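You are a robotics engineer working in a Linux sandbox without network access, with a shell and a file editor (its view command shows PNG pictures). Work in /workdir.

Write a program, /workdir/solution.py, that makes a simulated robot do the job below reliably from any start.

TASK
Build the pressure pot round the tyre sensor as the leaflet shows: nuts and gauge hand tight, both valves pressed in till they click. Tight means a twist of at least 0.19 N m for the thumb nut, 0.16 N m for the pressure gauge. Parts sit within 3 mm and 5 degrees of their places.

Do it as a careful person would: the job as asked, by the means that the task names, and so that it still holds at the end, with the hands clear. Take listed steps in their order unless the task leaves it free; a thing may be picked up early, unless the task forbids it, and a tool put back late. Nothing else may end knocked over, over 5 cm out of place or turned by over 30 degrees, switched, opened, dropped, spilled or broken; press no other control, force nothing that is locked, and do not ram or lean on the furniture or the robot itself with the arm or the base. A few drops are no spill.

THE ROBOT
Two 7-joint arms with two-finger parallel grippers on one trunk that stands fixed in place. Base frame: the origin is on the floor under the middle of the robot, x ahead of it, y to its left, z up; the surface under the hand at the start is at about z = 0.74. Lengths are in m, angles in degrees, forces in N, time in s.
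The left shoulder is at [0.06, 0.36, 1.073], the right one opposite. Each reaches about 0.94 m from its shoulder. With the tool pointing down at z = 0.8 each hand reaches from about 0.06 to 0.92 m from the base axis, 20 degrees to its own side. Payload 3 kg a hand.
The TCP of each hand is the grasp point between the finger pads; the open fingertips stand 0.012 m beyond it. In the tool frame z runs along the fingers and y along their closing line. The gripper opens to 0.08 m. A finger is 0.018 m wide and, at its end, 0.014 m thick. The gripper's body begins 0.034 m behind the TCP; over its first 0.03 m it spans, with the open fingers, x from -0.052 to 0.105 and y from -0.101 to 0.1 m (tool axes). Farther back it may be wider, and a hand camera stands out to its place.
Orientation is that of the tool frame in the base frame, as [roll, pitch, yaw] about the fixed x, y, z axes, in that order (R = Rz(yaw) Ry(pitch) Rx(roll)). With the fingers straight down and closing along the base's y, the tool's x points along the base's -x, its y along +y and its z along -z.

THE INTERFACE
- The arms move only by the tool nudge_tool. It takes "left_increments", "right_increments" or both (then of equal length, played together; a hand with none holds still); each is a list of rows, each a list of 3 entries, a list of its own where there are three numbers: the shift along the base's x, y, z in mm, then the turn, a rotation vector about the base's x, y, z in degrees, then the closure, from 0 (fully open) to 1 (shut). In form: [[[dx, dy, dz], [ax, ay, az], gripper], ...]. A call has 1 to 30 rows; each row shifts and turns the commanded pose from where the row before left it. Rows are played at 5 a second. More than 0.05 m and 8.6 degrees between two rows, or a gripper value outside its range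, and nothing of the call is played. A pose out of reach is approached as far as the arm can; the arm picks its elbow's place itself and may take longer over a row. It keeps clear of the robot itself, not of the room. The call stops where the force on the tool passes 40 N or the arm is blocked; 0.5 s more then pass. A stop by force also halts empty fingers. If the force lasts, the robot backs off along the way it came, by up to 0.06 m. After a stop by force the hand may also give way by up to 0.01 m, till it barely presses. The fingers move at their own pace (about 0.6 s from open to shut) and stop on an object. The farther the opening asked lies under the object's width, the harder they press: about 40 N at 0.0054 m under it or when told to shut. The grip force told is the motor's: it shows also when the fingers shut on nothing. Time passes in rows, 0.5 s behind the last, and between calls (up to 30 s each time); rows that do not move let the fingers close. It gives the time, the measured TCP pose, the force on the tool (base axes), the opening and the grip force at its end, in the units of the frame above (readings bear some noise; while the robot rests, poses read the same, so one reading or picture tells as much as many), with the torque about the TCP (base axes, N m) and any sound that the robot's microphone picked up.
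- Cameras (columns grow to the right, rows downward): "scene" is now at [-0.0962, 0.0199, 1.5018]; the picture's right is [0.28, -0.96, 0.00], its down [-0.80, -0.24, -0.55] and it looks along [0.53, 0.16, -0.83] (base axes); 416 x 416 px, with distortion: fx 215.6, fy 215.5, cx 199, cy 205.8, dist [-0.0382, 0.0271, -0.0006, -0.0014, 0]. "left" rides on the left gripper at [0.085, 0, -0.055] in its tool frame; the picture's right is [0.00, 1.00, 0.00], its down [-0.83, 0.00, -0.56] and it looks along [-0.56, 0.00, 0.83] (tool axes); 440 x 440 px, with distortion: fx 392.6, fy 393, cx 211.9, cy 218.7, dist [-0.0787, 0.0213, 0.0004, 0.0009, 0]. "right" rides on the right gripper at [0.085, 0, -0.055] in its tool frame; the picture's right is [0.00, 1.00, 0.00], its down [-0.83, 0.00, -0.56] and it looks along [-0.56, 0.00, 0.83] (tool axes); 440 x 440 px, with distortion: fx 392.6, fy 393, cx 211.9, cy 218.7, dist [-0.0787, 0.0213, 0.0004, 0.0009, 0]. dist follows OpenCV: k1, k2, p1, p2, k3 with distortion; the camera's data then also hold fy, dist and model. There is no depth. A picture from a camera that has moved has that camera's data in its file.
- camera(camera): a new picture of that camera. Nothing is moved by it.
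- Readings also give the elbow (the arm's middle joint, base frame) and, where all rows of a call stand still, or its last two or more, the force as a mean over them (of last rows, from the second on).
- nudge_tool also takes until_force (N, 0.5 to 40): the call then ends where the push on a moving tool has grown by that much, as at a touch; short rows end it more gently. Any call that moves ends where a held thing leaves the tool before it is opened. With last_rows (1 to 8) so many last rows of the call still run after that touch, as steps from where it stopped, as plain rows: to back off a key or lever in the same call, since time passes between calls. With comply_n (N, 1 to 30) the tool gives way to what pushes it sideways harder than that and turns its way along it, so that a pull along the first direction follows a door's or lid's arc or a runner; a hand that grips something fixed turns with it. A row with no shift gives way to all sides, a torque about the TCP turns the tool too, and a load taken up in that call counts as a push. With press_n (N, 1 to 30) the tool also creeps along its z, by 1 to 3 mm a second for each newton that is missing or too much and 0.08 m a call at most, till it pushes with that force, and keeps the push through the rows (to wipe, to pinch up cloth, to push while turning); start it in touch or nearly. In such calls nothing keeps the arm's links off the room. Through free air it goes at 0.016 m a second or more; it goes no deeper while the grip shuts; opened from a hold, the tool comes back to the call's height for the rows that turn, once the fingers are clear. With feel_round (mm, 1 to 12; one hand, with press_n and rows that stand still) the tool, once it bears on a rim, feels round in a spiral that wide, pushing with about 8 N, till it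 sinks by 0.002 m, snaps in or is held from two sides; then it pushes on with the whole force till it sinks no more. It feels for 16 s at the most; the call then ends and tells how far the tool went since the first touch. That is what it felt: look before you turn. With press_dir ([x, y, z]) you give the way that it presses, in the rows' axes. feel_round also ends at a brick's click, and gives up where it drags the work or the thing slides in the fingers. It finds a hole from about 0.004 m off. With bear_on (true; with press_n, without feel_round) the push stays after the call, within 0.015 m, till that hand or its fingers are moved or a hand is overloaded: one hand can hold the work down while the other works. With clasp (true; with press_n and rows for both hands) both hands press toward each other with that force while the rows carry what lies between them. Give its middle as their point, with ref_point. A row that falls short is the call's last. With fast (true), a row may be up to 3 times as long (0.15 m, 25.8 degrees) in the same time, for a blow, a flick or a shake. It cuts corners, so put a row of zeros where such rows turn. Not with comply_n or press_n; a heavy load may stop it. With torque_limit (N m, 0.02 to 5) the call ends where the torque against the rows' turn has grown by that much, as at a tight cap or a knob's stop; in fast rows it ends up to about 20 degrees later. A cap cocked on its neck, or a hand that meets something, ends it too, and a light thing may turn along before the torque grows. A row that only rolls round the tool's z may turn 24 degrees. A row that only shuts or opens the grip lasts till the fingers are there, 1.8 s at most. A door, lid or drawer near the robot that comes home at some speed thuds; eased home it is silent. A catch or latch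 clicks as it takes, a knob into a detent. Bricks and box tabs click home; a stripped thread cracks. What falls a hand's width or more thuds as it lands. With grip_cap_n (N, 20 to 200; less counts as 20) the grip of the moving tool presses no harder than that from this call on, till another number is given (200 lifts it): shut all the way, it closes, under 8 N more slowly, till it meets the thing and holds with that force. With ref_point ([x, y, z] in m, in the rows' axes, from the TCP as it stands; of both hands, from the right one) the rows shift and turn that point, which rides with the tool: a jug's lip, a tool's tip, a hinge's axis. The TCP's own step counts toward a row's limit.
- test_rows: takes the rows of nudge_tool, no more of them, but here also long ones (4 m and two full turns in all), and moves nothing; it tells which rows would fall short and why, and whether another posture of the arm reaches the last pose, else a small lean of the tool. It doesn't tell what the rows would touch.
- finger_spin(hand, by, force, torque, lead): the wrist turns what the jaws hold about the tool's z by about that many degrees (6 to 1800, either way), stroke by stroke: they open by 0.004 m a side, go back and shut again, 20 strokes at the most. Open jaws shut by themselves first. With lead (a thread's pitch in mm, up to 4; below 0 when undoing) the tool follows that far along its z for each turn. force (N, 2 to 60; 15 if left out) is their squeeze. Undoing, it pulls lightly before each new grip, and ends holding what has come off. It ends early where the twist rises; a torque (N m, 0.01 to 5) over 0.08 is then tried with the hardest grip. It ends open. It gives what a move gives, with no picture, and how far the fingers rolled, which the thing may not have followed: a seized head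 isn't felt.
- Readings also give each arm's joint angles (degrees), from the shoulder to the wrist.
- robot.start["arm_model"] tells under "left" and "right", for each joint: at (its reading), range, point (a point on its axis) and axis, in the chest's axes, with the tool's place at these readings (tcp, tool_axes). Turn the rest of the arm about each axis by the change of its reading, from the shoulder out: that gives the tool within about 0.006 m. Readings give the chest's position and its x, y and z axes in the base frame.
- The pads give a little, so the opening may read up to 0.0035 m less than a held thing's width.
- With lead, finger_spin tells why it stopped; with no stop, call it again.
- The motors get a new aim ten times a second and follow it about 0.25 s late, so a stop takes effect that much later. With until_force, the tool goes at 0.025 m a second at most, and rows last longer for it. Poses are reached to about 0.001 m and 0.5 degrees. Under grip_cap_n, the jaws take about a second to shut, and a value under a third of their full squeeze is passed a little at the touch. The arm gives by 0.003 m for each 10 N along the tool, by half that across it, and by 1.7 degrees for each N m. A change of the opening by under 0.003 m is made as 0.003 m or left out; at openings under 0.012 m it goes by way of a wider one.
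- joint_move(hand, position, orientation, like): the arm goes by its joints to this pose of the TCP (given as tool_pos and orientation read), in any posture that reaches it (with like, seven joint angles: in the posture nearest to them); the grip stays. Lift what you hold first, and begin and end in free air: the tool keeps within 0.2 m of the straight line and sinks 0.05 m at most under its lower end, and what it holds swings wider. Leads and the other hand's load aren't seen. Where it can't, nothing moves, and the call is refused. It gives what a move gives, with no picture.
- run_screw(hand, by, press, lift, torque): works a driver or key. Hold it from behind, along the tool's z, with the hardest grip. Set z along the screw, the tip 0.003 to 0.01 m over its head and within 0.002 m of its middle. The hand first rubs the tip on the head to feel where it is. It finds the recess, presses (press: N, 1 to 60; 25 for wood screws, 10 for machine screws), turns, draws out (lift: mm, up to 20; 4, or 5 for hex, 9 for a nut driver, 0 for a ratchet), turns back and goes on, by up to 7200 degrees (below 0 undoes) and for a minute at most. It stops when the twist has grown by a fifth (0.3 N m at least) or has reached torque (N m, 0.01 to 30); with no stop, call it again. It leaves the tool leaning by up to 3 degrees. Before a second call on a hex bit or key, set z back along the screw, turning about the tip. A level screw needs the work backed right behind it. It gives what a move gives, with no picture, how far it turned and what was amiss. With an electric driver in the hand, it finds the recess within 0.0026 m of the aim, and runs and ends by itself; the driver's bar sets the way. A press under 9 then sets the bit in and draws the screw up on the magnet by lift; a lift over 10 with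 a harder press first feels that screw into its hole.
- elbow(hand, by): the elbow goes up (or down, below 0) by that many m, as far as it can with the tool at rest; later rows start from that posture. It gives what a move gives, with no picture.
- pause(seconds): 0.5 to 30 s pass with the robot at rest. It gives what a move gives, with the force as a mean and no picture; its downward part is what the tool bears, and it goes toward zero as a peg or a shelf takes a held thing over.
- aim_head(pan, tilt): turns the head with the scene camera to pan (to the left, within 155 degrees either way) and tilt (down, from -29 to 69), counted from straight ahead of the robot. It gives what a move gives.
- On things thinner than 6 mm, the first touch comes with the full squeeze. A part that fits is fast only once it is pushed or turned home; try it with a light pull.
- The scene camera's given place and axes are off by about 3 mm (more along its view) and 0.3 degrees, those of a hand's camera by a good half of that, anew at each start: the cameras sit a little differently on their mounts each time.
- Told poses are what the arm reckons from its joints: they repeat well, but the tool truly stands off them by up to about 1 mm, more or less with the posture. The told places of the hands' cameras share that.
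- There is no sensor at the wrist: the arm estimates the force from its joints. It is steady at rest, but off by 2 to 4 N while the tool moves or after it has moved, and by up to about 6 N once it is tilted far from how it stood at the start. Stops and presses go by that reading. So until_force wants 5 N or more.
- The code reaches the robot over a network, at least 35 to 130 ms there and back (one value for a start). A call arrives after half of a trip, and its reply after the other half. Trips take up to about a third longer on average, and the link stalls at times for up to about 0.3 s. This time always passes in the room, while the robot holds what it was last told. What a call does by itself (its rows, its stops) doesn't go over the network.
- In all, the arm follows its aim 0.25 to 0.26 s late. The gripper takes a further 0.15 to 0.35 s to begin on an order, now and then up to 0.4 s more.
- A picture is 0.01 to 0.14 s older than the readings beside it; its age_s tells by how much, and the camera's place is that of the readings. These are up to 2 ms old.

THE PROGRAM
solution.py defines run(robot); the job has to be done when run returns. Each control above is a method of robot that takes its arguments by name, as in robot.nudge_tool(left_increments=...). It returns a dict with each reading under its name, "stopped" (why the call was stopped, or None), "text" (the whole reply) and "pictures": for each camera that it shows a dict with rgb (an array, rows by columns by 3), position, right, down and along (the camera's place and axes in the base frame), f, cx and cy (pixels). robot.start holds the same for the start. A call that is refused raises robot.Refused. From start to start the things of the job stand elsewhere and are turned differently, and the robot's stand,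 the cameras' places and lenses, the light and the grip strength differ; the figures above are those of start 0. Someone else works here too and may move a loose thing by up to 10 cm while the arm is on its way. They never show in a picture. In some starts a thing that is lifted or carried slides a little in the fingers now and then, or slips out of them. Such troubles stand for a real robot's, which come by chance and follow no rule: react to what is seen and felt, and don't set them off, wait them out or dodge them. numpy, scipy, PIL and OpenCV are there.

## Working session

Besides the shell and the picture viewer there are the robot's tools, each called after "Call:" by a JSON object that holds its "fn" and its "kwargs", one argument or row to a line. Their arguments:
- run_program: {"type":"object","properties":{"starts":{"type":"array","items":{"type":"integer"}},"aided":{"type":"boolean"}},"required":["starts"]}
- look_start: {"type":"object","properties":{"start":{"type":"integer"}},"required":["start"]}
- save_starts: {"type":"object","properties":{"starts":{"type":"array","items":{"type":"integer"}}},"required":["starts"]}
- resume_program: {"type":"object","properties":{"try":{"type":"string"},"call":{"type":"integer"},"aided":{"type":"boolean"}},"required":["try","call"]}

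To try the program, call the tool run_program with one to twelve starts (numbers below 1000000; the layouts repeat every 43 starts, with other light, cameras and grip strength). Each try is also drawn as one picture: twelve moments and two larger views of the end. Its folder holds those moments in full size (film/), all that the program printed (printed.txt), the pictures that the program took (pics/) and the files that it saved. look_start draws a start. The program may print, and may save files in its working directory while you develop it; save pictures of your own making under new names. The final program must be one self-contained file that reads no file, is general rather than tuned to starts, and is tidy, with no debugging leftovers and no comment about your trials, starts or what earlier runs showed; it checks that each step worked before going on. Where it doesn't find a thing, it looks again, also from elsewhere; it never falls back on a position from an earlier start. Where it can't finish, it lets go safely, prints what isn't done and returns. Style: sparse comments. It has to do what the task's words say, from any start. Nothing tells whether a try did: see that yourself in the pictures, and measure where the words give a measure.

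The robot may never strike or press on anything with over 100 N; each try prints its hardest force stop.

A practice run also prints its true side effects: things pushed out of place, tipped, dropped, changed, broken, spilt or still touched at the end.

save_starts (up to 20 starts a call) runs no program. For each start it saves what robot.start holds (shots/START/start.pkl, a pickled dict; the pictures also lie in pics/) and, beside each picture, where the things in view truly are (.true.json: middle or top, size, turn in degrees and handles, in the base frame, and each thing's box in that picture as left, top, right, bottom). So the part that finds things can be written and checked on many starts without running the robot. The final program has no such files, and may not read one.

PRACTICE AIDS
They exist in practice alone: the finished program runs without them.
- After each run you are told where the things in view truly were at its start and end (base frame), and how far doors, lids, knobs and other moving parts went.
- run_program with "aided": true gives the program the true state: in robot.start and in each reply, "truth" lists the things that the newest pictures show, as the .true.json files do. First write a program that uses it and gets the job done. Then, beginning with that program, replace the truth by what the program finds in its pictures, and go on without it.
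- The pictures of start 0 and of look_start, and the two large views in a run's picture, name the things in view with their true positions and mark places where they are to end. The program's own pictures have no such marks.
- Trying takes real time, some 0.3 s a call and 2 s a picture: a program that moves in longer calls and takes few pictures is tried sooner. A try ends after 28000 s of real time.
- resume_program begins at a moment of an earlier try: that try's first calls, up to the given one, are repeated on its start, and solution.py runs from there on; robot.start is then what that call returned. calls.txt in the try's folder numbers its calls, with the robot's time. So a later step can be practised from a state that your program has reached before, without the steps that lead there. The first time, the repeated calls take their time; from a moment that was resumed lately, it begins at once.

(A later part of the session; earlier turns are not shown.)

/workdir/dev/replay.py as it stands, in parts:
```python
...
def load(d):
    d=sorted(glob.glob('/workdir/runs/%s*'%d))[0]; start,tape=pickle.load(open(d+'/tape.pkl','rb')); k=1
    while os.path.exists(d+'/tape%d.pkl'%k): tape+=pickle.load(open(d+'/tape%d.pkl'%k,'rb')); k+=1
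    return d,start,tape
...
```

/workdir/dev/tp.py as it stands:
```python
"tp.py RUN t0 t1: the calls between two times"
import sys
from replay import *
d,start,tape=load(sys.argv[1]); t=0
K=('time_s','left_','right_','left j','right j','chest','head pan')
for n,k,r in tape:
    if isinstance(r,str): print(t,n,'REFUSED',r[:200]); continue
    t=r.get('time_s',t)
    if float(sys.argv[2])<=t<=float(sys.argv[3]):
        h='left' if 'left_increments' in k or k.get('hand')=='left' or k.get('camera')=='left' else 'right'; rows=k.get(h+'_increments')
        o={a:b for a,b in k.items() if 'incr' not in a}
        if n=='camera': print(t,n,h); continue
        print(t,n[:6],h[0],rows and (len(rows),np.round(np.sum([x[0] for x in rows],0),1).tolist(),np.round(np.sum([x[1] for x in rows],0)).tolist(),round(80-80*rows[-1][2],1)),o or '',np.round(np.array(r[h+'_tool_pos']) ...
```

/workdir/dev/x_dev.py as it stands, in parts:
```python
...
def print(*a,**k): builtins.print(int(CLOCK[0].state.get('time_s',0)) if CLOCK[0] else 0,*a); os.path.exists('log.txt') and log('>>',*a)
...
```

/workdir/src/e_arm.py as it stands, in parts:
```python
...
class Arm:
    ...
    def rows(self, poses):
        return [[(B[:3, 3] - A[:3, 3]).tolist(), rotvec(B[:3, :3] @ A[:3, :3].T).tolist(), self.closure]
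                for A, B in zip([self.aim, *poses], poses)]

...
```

```bash
cd /workdir/dev; python3 tp.py 039_start37 433 443 | cut -c1-300; python3 tp.py 039_start37 517 530 | cut -c1-300;  python3 tp.py 039_start37 76 87 | cut -c1-300; python3 tp.py 039_start37 276 285 | cut -c1-300; python3 tp.py 039_start38 84 94 | cut -c1-300
```

```text
433.1 nudge_ l (3, [-14.3, -14.0, -24.6], [3.0, -4.0, 21.0], 80.0)  [486.6, -222.4, 812.7] F [0.8, -0.9, 0.6] Tz 0.13 w 79.6 0.2 
433.1 camera left
435.1 nudge_ l (1, [0.0, 0.0, 0.0], [0.0, 0.0, 0.0], 31.6)  [486.2, -222.5, 812.1] F [1.0, -0.9, 0.3] Tz 0.06 w 31.2 0.0 
435.9 nudge_ l (1, [-0.1, -0.1, -7.7], [0.0, -0.0, 0.0], 31.6)  [486.1, -222.4, 804.8] F [1.5, -0.8, 0.7] Tz 0.07 w 31.2 0.2 
438.6 nudge_ l (10, [0.0, 0.0, -37.0], [-0.0, 0.0, -0.0], 31.6) {'until_force': 9} [485.8, -222.8, 767.5] F [0.8, -1.0, 1.1] Tz 0.19 w 31.2 0.0 
439.4 nudge_ l (1, [0.6, 0.2, -0.2], [0.0, -0.0, -0.0], 31.6)  [486.9, -222.3, 767.5] F [0.8, -1.0, 0.5] Tz 0.07 w 31.2 0.1 
440.7 nudge_ l (1, [0.0, 0.0, 0.0], [0.0, 0.0, 0.0], 0.0) {'grip_cap_n': 200} [486.8, -222.3, 767.3] F [0.9, -1.1, 0.6] Tz 0.01 w 16.9 31.9 
442.3 nudge_ l (4, [0.0, 0.0, 30.0], [-0.0, -0.0, 0.0], 0.0)  [487.0, -222.3, 797.3] F [1.0, -2.2, -0.3] Tz -0.24 w 0.0 23.0 stopped in row 4 (left hand): the held thing left the tool; the commanded pose is now the measured one
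517.9 nudge_ l (19, [117.0, -670.8, -267.6], [0.0, 0.0, -137.0], 80.0)  [478.3, -230.9, 812.3] F [1.2, -1.6, 0.5] Tz -0.03 w 79.9 0.0 
517.9 camera left
520.0 nudge_ l (1, [0.0, 0.0, 0.0], [0.0, 0.0, 0.0], 31.6)  [478.6, -230.5, 812.2] F [0.9, -1.8, 0.4] Tz -0.02 w 31.5 0.1 
520.8 nudge_ l (1, [-0.6, -0.2, -7.9], [1.0, -1.0, 0.0], 31.6)  [478.1, -231.6, 805.0] F [1.2, -2.2, 0.2] Tz -0.02 w 31.5 0.0 
523.4 nudge_ l (10, [0.5, 0.4, -37.0], [-0.0, -0.0, -0.0], 31.6) {'until_force': 9} [477.8, -231.4, 768.1] F [1.1, -0.9, 1.5] Tz -0.06 w 31.5 0.0 
524.3 nudge_ l (1, [-0.7, 0.6, -0.4], [0.0, 0.0, -0.0], 31.6)  [477.6, -230.3, 766.9] F [1.4, -1.0, 1.3] Tz -0.09 w 31.5 0.0 
525.1 nudge_ l (1, [-0.6, -0.2, 0.4], [-0.0, -0.0, 0.0], 31.6)  [476.6, -230.4, 767.1] F [1.2, -0.7, 1.3] Tz -0.14 w 31.5 0.1 
526.4 nudge_ l (1, [0.0, 0.0, 0.0], [-0.0, -0.0, 0.0], 0.0) {'grip_cap_n': 200} [476.7, -230.5, 768.3] F [1.3, -0.4, 1.0] Tz -0.18 w 16.7 31.4 
527.8 nudge_ l (4, [0.0, 0.0, 30.0], [-0.0, -0.0, 0.0], 0.0)  [476.6, -230.8, 798.0] F [1.5, -1.9, -1.1] Tz -0.32 w 16.7 31.7 
529.6 nudge_ l (12, [-90.4, 200.8, -10.5], [-1.0, 1.0, -13.0], 0.0)  [459.9, -194.1, 860.3] F [1.1, -1.3, -0.5] Tz 0.08 w 0.0 25.0 stopped in row 5 (left hand): the held thing left the tool; the commanded pose is now the measured one
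77.6 nudge_ l (10, [4.0, 1.0, -36.8], [-0.0, -0.0, -0.0], 33.7) {'until_force': 9} [393.2, -160.9, 768.7] F [1.2, -1.8, 1.7] Tz 0.0 w 33.7 0.0 
78.4 nudge_ l (1, [-0.5, 0.6, 0.5], [0.0, 0.0, 0.0], 33.7)  [393.3, -159.7, 768.7] F [1.2, -2.2, 1.6] Tz -0.07 w 33.7 0.0 
79.3 nudge_ l (1, [-0.5, -0.2, 0.5], [0.0, -0.0, -0.0], 33.7)  [393.2, -159.8, 769.8] F [1.4, -1.8, 1.3] Tz -0.14 w 33.7 0.0 
80.5 nudge_ l (1, [0.0, 0.0, 0.0], [0.0, -0.0, -0.0], 0.0) {'grip_cap_n': 200} [393.1, -159.7, 769.7] F [1.5, -1.7, 1.3] Tz -0.11 w 18.3 32.4 
82.0 nudge_ l (4, [0.0, 0.0, 30.0], [0.0, -0.0, -0.0], 0.0)  [392.7, -159.5, 799.2] F [-0.1, -1.2, -1.0] Tz -0.12 w 18.3 32.2 
84.5 nudge_ l (9, [0.0, 0.0, 259.6], [-0.0, -0.0, -0.0], 0.0)  [392.6, -160.2, 1058.5] F [0.3, -0.8, -0.8] Tz -0.14 w 18.3 31.9 
86.3 joint_ l None {'hand': 'left', 'position': [0.38113118185232536, 0.08818312789399158, 1.06], 'like': [36.96629713438953, 19.468481069781756, 23.87080577820373, 108.1671927808272, -39.454031551306436, 124.97664971360224, -24.646561107456762], 'orientation': [179.98715991366322, -75.9791872360962
278.2 nudge_ r (10, [-9.3, -0.1, -35.8], [0.0, -0.0, 0.0], 33.7) {'until_force': 9} [403.8, -24.0, 767.3] F [0.0, -0.2, 0.9] Tz -0.25 w 34.1 0.2 
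279.1 nudge_ r (1, [0.3, 0.2, 0.4], [0.0, 0.0, -0.0], 33.7)  [403.8, -24.0, 767.5] F [0.0, -0.2, 0.9] Tz -0.23 w 34.1 0.1 
279.9 nudge_ r (1, [0.3, 0.2, 0.2], [-0.0, 0.0, -0.0], 33.7)  [403.8, -24.0, 767.5] F [0.0, -0.3, 0.9] Tz -0.25 w 34.1 0.0 
281.1 nudge_ r (1, [0.0, 0.0, 0.0], [-0.0, 0.0, -0.0], 0.0) {'grip_cap_n': 200} [403.9, -24.1, 767.3] F [-0.6, 0.2, 1.7] Tz -0.22 w 18.5 32.4 
282.6 nudge_ r (4, [0.0, 0.0, 30.0], [0.0, -0.0, 0.0], 0.0)  [404.3, -23.9, 797.7] F [0.6, -0.7, -0.3] Tz -0.22 w 18.5 31.6 
284.5 nudge_ r (9, [0.0, 0.0, 261.6], [-0.0, -0.0, 0.0], 0.0)  [404.3, -24.2, 967.0] F [-0.3, -1.0, 0.1] Tz -0.21 w 0.0 25.3 heard: thud | stopped in row 6 (right hand): the held thing left the tool; the commanded pose is now the measured one
84.2 nudge_ r (1, [0.6, 1.3, -7.7], [-0.0, 0.0, 0.0], 33.7)  [552.8, -206.4, 803.2] F [-0.3, -0.8, -0.1] Tz 0.07 w 33.7 0.1 
86.9 nudge_ r (10, [1.2, 4.6, -36.7], [-0.0, -0.0, -0.0], 33.7) {'until_force': 9} [553.3, -201.7, 765.8] F [1.1, -0.2, -0.4] Tz -0.12 w 33.7 0.0 
87.7 nudge_ r (1, [1.1, 0.2, 1.4], [0.0, 0.0, 0.0], 33.7)  [554.4, -201.8, 767.5] F [0.2, 0.0, -0.9] Tz -0.19 w 33.7 0.1 
88.5 nudge_ r (1, [0.4, 0.2, 0.2], [0.0, 0.0, -0.0], 33.7)  [555.5, -201.4, 767.6] F [0.2, 1.1, -1.0] Tz -0.23 w 33.7 0.0 
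89.8 nudge_ r (1, [0.0, 0.0, 0.0], [0.0, 0.0, -0.0], 0.0) {'grip_cap_n': 200} [555.4, -201.4, 767.4] F [0.1, 1.4, -1.1] Tz -0.24 w 18.5 42.0 
91.2 nudge_ r (4, [0.0, 0.0, 30.0], [0.0, -0.0, -0.0], 0.0)  [555.1, -201.4, 797.3] F [-0.3, 0.2, -0.2] Tz -0.3 w 18.5 42.0 
93.6 nudge_ r (9, [0.0, 0.0, 260.7], [-0.0, -0.0, -0.0], 0.0)  [554.6, -200.8, 1010.2] F [-0.2, -0.8, -0.4] Tz -0.36 w 0.0 32.1 heard: thud | stopped in row 8 (right hand): the held thing left the tool; the commanded pose is now the measured one
```

```bash
cd /workdir/dev; cat > /tmp/t11.py <<'EOF'
import sys; sys.path.insert(0,'/workdir/dev')
from replay import *
import numpy as np
for run,t0,t1 in (('039_start31',1560,1622),('039_start38',1484,1524),('039_start18',1768,1790)):
  d,start,tape=load(run); print(run)
  for n,a,r in tape:
    if isinstance(r,dict) and t0<r.get('time_s',0)<t1 and n=='nudge_tool':
        h='left' if 'left_increments' in a else 'right'; rows=a[h+'_increments']
        if abs(sum(x[0][2] for x in rows))>3: continue
        T=r.get('truth'); T=T.get('things',T) if isinstance(T,dict) else T
        p=np.array(r[h+'_tool_pos']); nut=min([t for t in T or [] if t['name']=='thumb nut'],key=lambda t:np.linalg.norm(p-t['centre']),default=None)
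        print(r['time_s'],h[0],len(rows),'rz %.0f'%sum(x[1][2] for x in rows),'g %.2f'%rows[-1][2],'yaw',r[h+'_orientation'][2],'q7',r[h+'_joint angles'][6],'w',r[h+'_grip_width'],'F',r[h+'_force'],'T',r[h+'_torque'],'nut',nut and nut['yaw'],nut and np.round((p-nut['centre'])*1e3,1))
EOF
python3 /tmp/t11.py; cat ../runs/039_*/log.txt | awk '$2=="base"{print $3}' | sort -n | awk '{a[NR]=$1}END{print a[1],a[2],a[3],a[4],a[5],a[int(NR*.05)],a[int(NR*.2)],a[int(NR/2)],NR}'
```

```text
039_start31
1562.3 r 1 rz 0 g 0.51 yaw -26.0 q7 -101.3 w 0.0396 F [-1.7, -0.9, -0.1] T [0.07, 0.04, 0.02] nut 75.0 [ 1.6 -0.8 30.8]
1564.9 r 1 rz -0 g 0.51 yaw -26.0 q7 -99.1 w 0.0396 F [-0.4, -2.2, -0.5] T [0.28, -0.09, 0.18] nut 75.0 [ 2.6 -0.6  8.9]
1565.7 r 1 rz 0 g 0.51 yaw -26.0 q7 -99.2 w 0.0396 F [0.0, -1.7, -0.2] T [0.15, -0.05, 0.11] nut 75.0 [ 2.7 -0.6  9.8]
1566.8 r 1 rz 0 g 1.00 yaw -26.1 q7 -99.2 w 0.0245 F [-1.5, -4.4, 3.1] T [0.12, -0.03, 0.01] nut 75.0 [ 2.6 -1.   9.8]
1569.0 r 8 rz -24 g 1.00 yaw -49.2 q7 -77.1 w 0.0234 F [-1.7, -6.6, 2.9] T [0.04, -0.06, 0.62] nut 65.0 [ 1.7 -1.7  9.9]
1570.6 r 1 rz 0 g 0.58 yaw -49.2 q7 -77.1 w 0.0335 F [-0.2, -0.8, -0.8] T [0.02, -0.06, 0.1] nut 65.0 [ 1.7 -1.7  9.9]
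1571.3 r 1 rz 0 g 0.58 yaw -49.2 q7 -77.1 w 0.0335 F [-0.3, -0.8, -0.8] T [0.02, -0.05, 0.1] nut 65.0 [ 1.7 -1.7  9.9]
1575.1 r 1 rz 0 g 0.00 yaw -50.2 q7 -80.0 w 0.0799 F [-0.9, -1.3, -0.6] T [0.17, -0.03, 0.05] nut 65.0 [ 2.6 -0.7 54.8]
1579.0 r 1 rz 0 g 0.51 yaw -12.2 q7 -108.3 w 0.0394 F [-0.1, -0.6, 0.5] T [-0.01, 0.04, 0.23] nut -67.0 [ 2.5 -1.6 31.2]
1581.5 r 1 rz -0 g 0.51 yaw -12.2 q7 -107.0 w 0.0394 F [-0.3, -0.7, 0.0] T [0.06, 0.04, 0.16] nut -67.0 [ 1.5 -0.1  8.7]
1582.3 r 1 rz 0 g 0.51 yaw -12.2 q7 -107.1 w 0.0394 F [-1.0, -1.0, -0.5] T [0.13, -0.03, 0.11] nut -67.0 [1.4 0.  9.8]
1583.4 r 1 rz 0 g 1.00 yaw -12.1 q7 -106.9 w 0.0247 F [-0.2, 0.5, -0.9] T [0.11, -0.08, 0.21] nut -67.0 [ 1.5 -0.2  9.8]
1585.6 r 8 rz -24 g 1.00 yaw -35.9 q7 -85.4 w 0.025 F [-0.1, -2.2, -0.2] T [0.18, -0.06, 0.41] nut -84.0 [ 1.6 -0.8  9.7]
1587.1 r 1 rz 0 g 0.58 yaw -36.4 q7 -84.9 w 0.0329 F [0.8, -1.4, 0.0] T [0.1, 0.09, 0.14] nut -84.0 [1.3 0.2 9.6]
1588.3 r 1 rz 0 g 1.00 yaw -36.4 q7 -84.9 w 0.025 F [-0.6, -3.9, 0.5] T [-0.05, 0.28, 0.07] nut -84.0 [ 1.  -0.4  9.8]
1590.4 r 8 rz -24 g 1.00 yaw -60.1 q7 -63.3 w 0.0234 F [-3.1, -2.1, -1.6] T [-0.08, 0.09, 0.29] nut -84.0 [ 1.  -1.3  9.6]
1591.4 r 1 rz 0 g 0.58 yaw -60.1 q7 -63.2 w 0.0335 F [-1.4, -0.5, -1.9] T [-0.05, -0.01, 0.19] nut -84.0 [1.  0.  9.4]
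1592.6 r 1 rz 0 g 1.00 yaw -60.1 q7 -63.2 w 0.0234 F [-5.0, -2.7, 0.2] T [-0.16, 0.05, 0.06] nut -84.0 [ 0.7 -0.2  9.5]
1594.7 r 8 rz -24 g 1.00 yaw -83.3 q7 -42.2 w 0.0238 F [-3.9, -3.8, 1.9] T [0.11, 0.38, 0.5] nut -101.0 [ 0.7 -0.5  9.4]
1596.3 r 1 rz 0 g 0.58 yaw -83.2 q7 -42.3 w 0.0338 F [-0.3, -1.1, 0.3] T [0.02, 0.06, 0.08] nut -101.0 [ 0.8 -0.4  9.5]
1597.3 r 1 rz 0 g 0.58 yaw -83.2 q7 -42.3 w 0.0338 F [-0.4, -1.2, 0.5] T [0.03, 0.05, 0.07] nut -101.0 [ 0.7 -0.5  9.4]
1601.3 r 1 rz 0 g 0.00 yaw -84.4 q7 -42.4 w 0.0799 F [0.5, -1.5, -1.0] T [0.19, 0.11, 0.04] nut -101.0 [ 1.5 -0.1 55. ]
1605.2 r 1 rz 0 g 0.51 yaw -11.6 q7 -101.2 w 0.0391 F [0.3, -2.1, -1.1] T [0.18, 0.03, 0.1] nut 36.0 [ 0.9 -1.4 30.4]
1607.7 r 1 rz 0 g 0.51 yaw -11.6 q7 -99.3 w 0.0391 F [0.0, -1.0, -0.4] T [0.0, -0.08, 0.16] nut 36.0 [0.8 0.1 9.2]
1609.1 r 1 rz 0 g 1.00 yaw -11.6 q7 -99.3 w 0.025 F [0.4, -0.6, -0.4] T [-0.21, -0.11, 0.21] nut 36.0 [ 0.9 -0.3  9.2]
1611.3 r 8 rz -24 g 1.00 yaw -35.2 q7 -77.8 w 0.0234 F [-3.3, -7.3, 3.9] T [-0.01, 0.16, 0.25] nut 32.0 [ 0.7 -0.5  9.1]
1613.1 r 1 rz 0 g 0.58 yaw -35.3 q7 -77.8 w 0.0333 F [-0.5, -0.9, -0.1] T [0.09, 0.08, 0.13] nut 32.0 [ 0.7 -0.5  9.1]
1614.3 r 1 rz 0 g 1.00 yaw -35.3 q7 -77.8 w 0.0232 F [-0.2, -1.3, -0.1] T [-0.09, 0.08, 0.12] nut 32.0 [ 0.7 -0.5  9.1]
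1616.4 r 8 rz -24 g 1.00 yaw -59.0 q7 -55.9 w 0.0234 F [-3.4, -6.2, 2.0] T [0.2, 0.03, 0.4] nut 10.0 [ 0.5 -0.7  9. ]
1617.6 r 1 rz 0 g 0.58 yaw -59.5 q7 -54.8 w 0.0335 F [-1.7, -1.5, 0.0] T [0.13, -0.23, 0.07] nut 10.0 [1.3 0.6 9.1]
1618.4 r 1 rz 0 g 0.58 yaw -59.5 q7 -54.8 w 0.0335 F [-1.8, -1.6, 0.3] T [0.15, -0.26, 0.07] nut 10.0 [1.3 0.5 9.2]
039_start38
1484.1 l 1 rz 0 g 0.51 yaw 20.2 q7 -127.3 w 0.0389 F [-0.3, -1.4, 0.3] T [0.17, -0.2, 0.2] nut -163.0 [-0.7 -1.6 30.5]
1486.8 l 1 rz -0 g 0.51 yaw 20.2 q7 -127.0 w 0.0389 F [-1.2, -0.6, 0.7] T [0.05, -0.23, 0.18] nut -163.0 [ 1.2 -0.8  9.7]
1488.0 l 1 rz 0 g 1.00 yaw 19.7 q7 -127.4 w 0.025 F [-2.2, 1.3, 1.6] T [0.16, -0.18, 0.13] nut -163.0 [ 1.  -0.4  9.8]
1490.4 l 8 rz -24 g 1.00 yaw -3.9 q7 -148.7 w 0.025 F [-0.9, -0.6, -0.4] T [0.36, -0.13, 0.14] nut -179.0 [ 1.2 -0.9  9.8]
1491.9 l 1 rz 0 g 0.58 yaw -3.9 q7 -148.7 w 0.0329 F [-0.8, -0.3, -0.9] T [0.06, -0.16, 0.17] nut -179.0 [ 1.1 -0.9  9.8]
1493.2 l 1 rz 0 g 1.00 yaw -3.9 q7 -148.7 w 0.025 F [-1.0, -0.2, -0.8] T [0.01, -0.18, 0.18] nut -179.0 [ 1.2 -0.9  9.8]
1495.4 l 8 rz -24 g 1.00 yaw -27.6 q7 -170.3 w 0.0234 F [-1.1, 0.1, 0.9] T [0.11, -0.18, 0.47] nut 176.0 [ 0.8 -1.2  9.8]
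1496.6 l 1 rz 0 g 0.58 yaw -28.2 q7 -170.8 w 0.0334 F [-0.4, 0.2, 0.3] T [0.11, -0.15, 0.15] nut 175.0 [ 0.8 -1.2  9.8]
1497.5 l 1 rz 0 g 0.58 yaw -28.2 q7 -170.8 w 0.0334 F [-0.3, 0.1, 0.3] T [0.11, -0.14, 0.15] nut 175.0 [ 0.8 -1.2  9.8]
1501.4 l 1 rz 0 g 0.00 yaw -28.2 q7 -172.0 w 0.08 F [-0.7, 0.2, -0.7] T [0.05, -0.1, 0.15] nut 175.0 [ 1.4 -1.1 54.7]
1505.7 l 1 rz 0 g 0.51 yaw 28.3 q7 -112.0 w 0.0396 F [-0.1, -0.7, 0.1] T [0.06, -0.09, 0.17] nut -15.0 [-1.  -1.6 30.7]
1508.3 l 1 rz -0 g 0.51 yaw 28.8 q7 -111.3 w 0.0396 F [0.4, -0.2, 0.2] T [0.07, -0.12, 0.12] nut -15.0 [-0.8 -1.8  9.6]
1509.1 l 1 rz 0 g 0.51 yaw 28.8 q7 -111.4 w 0.0396 F [-0.3, 0.0, -0.1] T [0.04, -0.16, 0.14] nut -15.0 [ 0.1 -0.7  8.7]
1510.4 l 1 rz 0 g 1.00 yaw 28.9 q7 -111.3 w 0.025 F [-1.1, 1.5, 0.1] T [0.16, 0.05, 0.16] nut -15.0 [-0.3 -0.5  9.3]
1512.6 l 8 rz -24 g 1.00 yaw 5.0 q7 -133.2 w 0.0234 F [-2.4, 3.1, 0.7] T [0.27, -0.18, 0.31] nut -17.0 [ 0.  -0.7  9.3]
1514.3 l 1 rz 0 g 0.58 yaw 4.9 q7 -133.3 w 0.0334 F [-0.1, 0.0, 0.1] T [0.04, -0.15, 0.12] nut -17.0 [ 0.  -0.8  9.4]
1515.5 l 1 rz 0 g 1.00 yaw 4.9 q7 -133.3 w 0.0234 F [-0.5, 0.3, 0.7] T [0.06, -0.13, 0.12] nut -17.0 [ 0.  -0.7  9.3]
1517.8 l 8 rz -24 g 1.00 yaw -18.4 q7 -154.7 w 0.0234 F [-0.1, -2.0, -0.3] T [0.17, -0.03, 0.59] nut -39.0 [ 0.  -0.9  9.3]
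1519.0 l 1 rz 0 g 0.58 yaw -19.4 q7 -155.6 w 0.0334 F [-0.7, -0.9, 0.1] T [0.12, -0.15, 0.15] nut -39.0 [ 0.  -0.9  9.2]
1519.8 l 1 rz 0 g 0.58 yaw -19.4 q7 -155.6 w 0.0334 F [-0.8, -0.9, 0.0] T [0.11, -0.16, 0.16] nut -39.0 [ 0.  -0.9  9.3]
1523.7 l 1 rz 0 g 0.00 yaw -19.4 q7 -156.4 w 0.0797 F [-0.3, -1.0, 1.0] T [0.05, -0.02, 0.12] nut -39.0 [ 0.6 -1.3 54.3]
039_start18
1768.2 r 1 rz 0 g 0.51 yaw -62.1 q7 -69.2 w 0.0397 F [-0.2, 0.2, -0.3] T [0.08, -0.27, -0.02] nut -10.0 [-0.4 -0.5 32.9]
1770.7 r 1 rz -0 g 0.51 yaw -61.6 q7 -69.5 w 0.0397 F [-0.3, -0.4, 1.0] T [-0.03, -0.14, 0.16] nut -10.0 [ 0.5 -0.4 10.2]
1771.5 r 1 rz 0 g 0.51 yaw -61.6 q7 -69.3 w 0.0397 F [-0.3, -0.9, 0.4] T [0.01, -0.22, 0.18] nut -10.0 [-0.7  0.5 10. ]
1772.6 r 1 rz 0 g 1.00 yaw -61.6 q7 -69.3 w 0.0248 F [-1.2, -1.8, 0.7] T [0.11, -0.45, 0.18] nut -10.0 [-0.5  0.4  8.8]
1774.8 r 8 rz -6 g 1.00 yaw -67.6 q7 -63.9 w 0.0245 F [0.1, -0.1, 0.5] T [0.31, -0.15, 0.06] nut -10.0 [-0.4  0.3  8.8]
1776.0 r 1 rz 0 g 0.58 yaw -67.6 q7 -63.9 w 0.0335 F [-0.1, -1.2, 0.3] T [0.15, 0.04, 0.05] nut -10.0 [-0.4  0.3  8.9]
1777.2 r 1 rz 0 g 1.00 yaw -67.6 q7 -63.8 w 0.0245 F [-2.1, -3.7, 2.6] T [0.15, -0.04, 0.1] nut -10.0 [-0.4  0.3  8.8]
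1779.3 r 8 rz -6 g 1.00 yaw -73.9 q7 -58.1 w 0.0236 F [-2.4, -2.0, 2.5] T [0.21, -0.31, -0.15] nut -10.0 [-0.4  0.4  8.8]
1780.3 r 1 rz 0 g 0.58 yaw -73.5 q7 -58.4 w 0.0335 F [-0.6, 0.4, 0.8] T [0.1, -0.26, 0.02] nut -10.0 [-0.4  0.4  8.9]
1781.5 r 1 rz 0 g 1.00 yaw -73.7 q7 -58.2 w 0.0236 F [-1.4, -1.1, 2.4] T [-0.06, -0.08, -0.09] nut -10.0 [-0.5  0.4  8.8]
1783.6 r 8 rz -6 g 1.00 yaw -79.1 q7 -53.4 w 0.0232 F [2.4, 2.1, 0.8] T [0.04, -0.17, 0.41] nut -10.0 [-0.4  0.3  8.8]
1784.6 r 1 rz 0 g 0.58 yaw -79.6 q7 -52.9 w 0.0335 F [-0.3, 0.3, -0.2] T [-0.03, -0.2, 0.1] nut -10.0 [-0.2  0.4  9.5]
1785.4 r 1 rz 0 g 0.58 yaw -79.6 q7 -53.1 w 0.0335 F [-0.1, 0.4, 0.2] T [0.03, -0.25, 0.16] nut -10.0 [ 0.9 -1.1 10.4]
1786.1 r 1 rz 0 g 0.58 yaw -79.6 q7 -53.1 w 0.0335 F [-0.2, 0.4, 0.2] T [0.02, -0.26, 0.16] nut -10.0 [ 0.8 -1.1 10.1]
1789.5 r 1 rz 0 g 0.00 yaw -79.6 q7 -53.5 w 0.0797 F [-0.4, -0.4, -0.8] T [0.0, -0.12, 0.0] nut -10.0 [ 0.6 -0.9 55.7]
0.35 0.4 0.46 0.47 0.49 0.51 0.58 0.65 174
```

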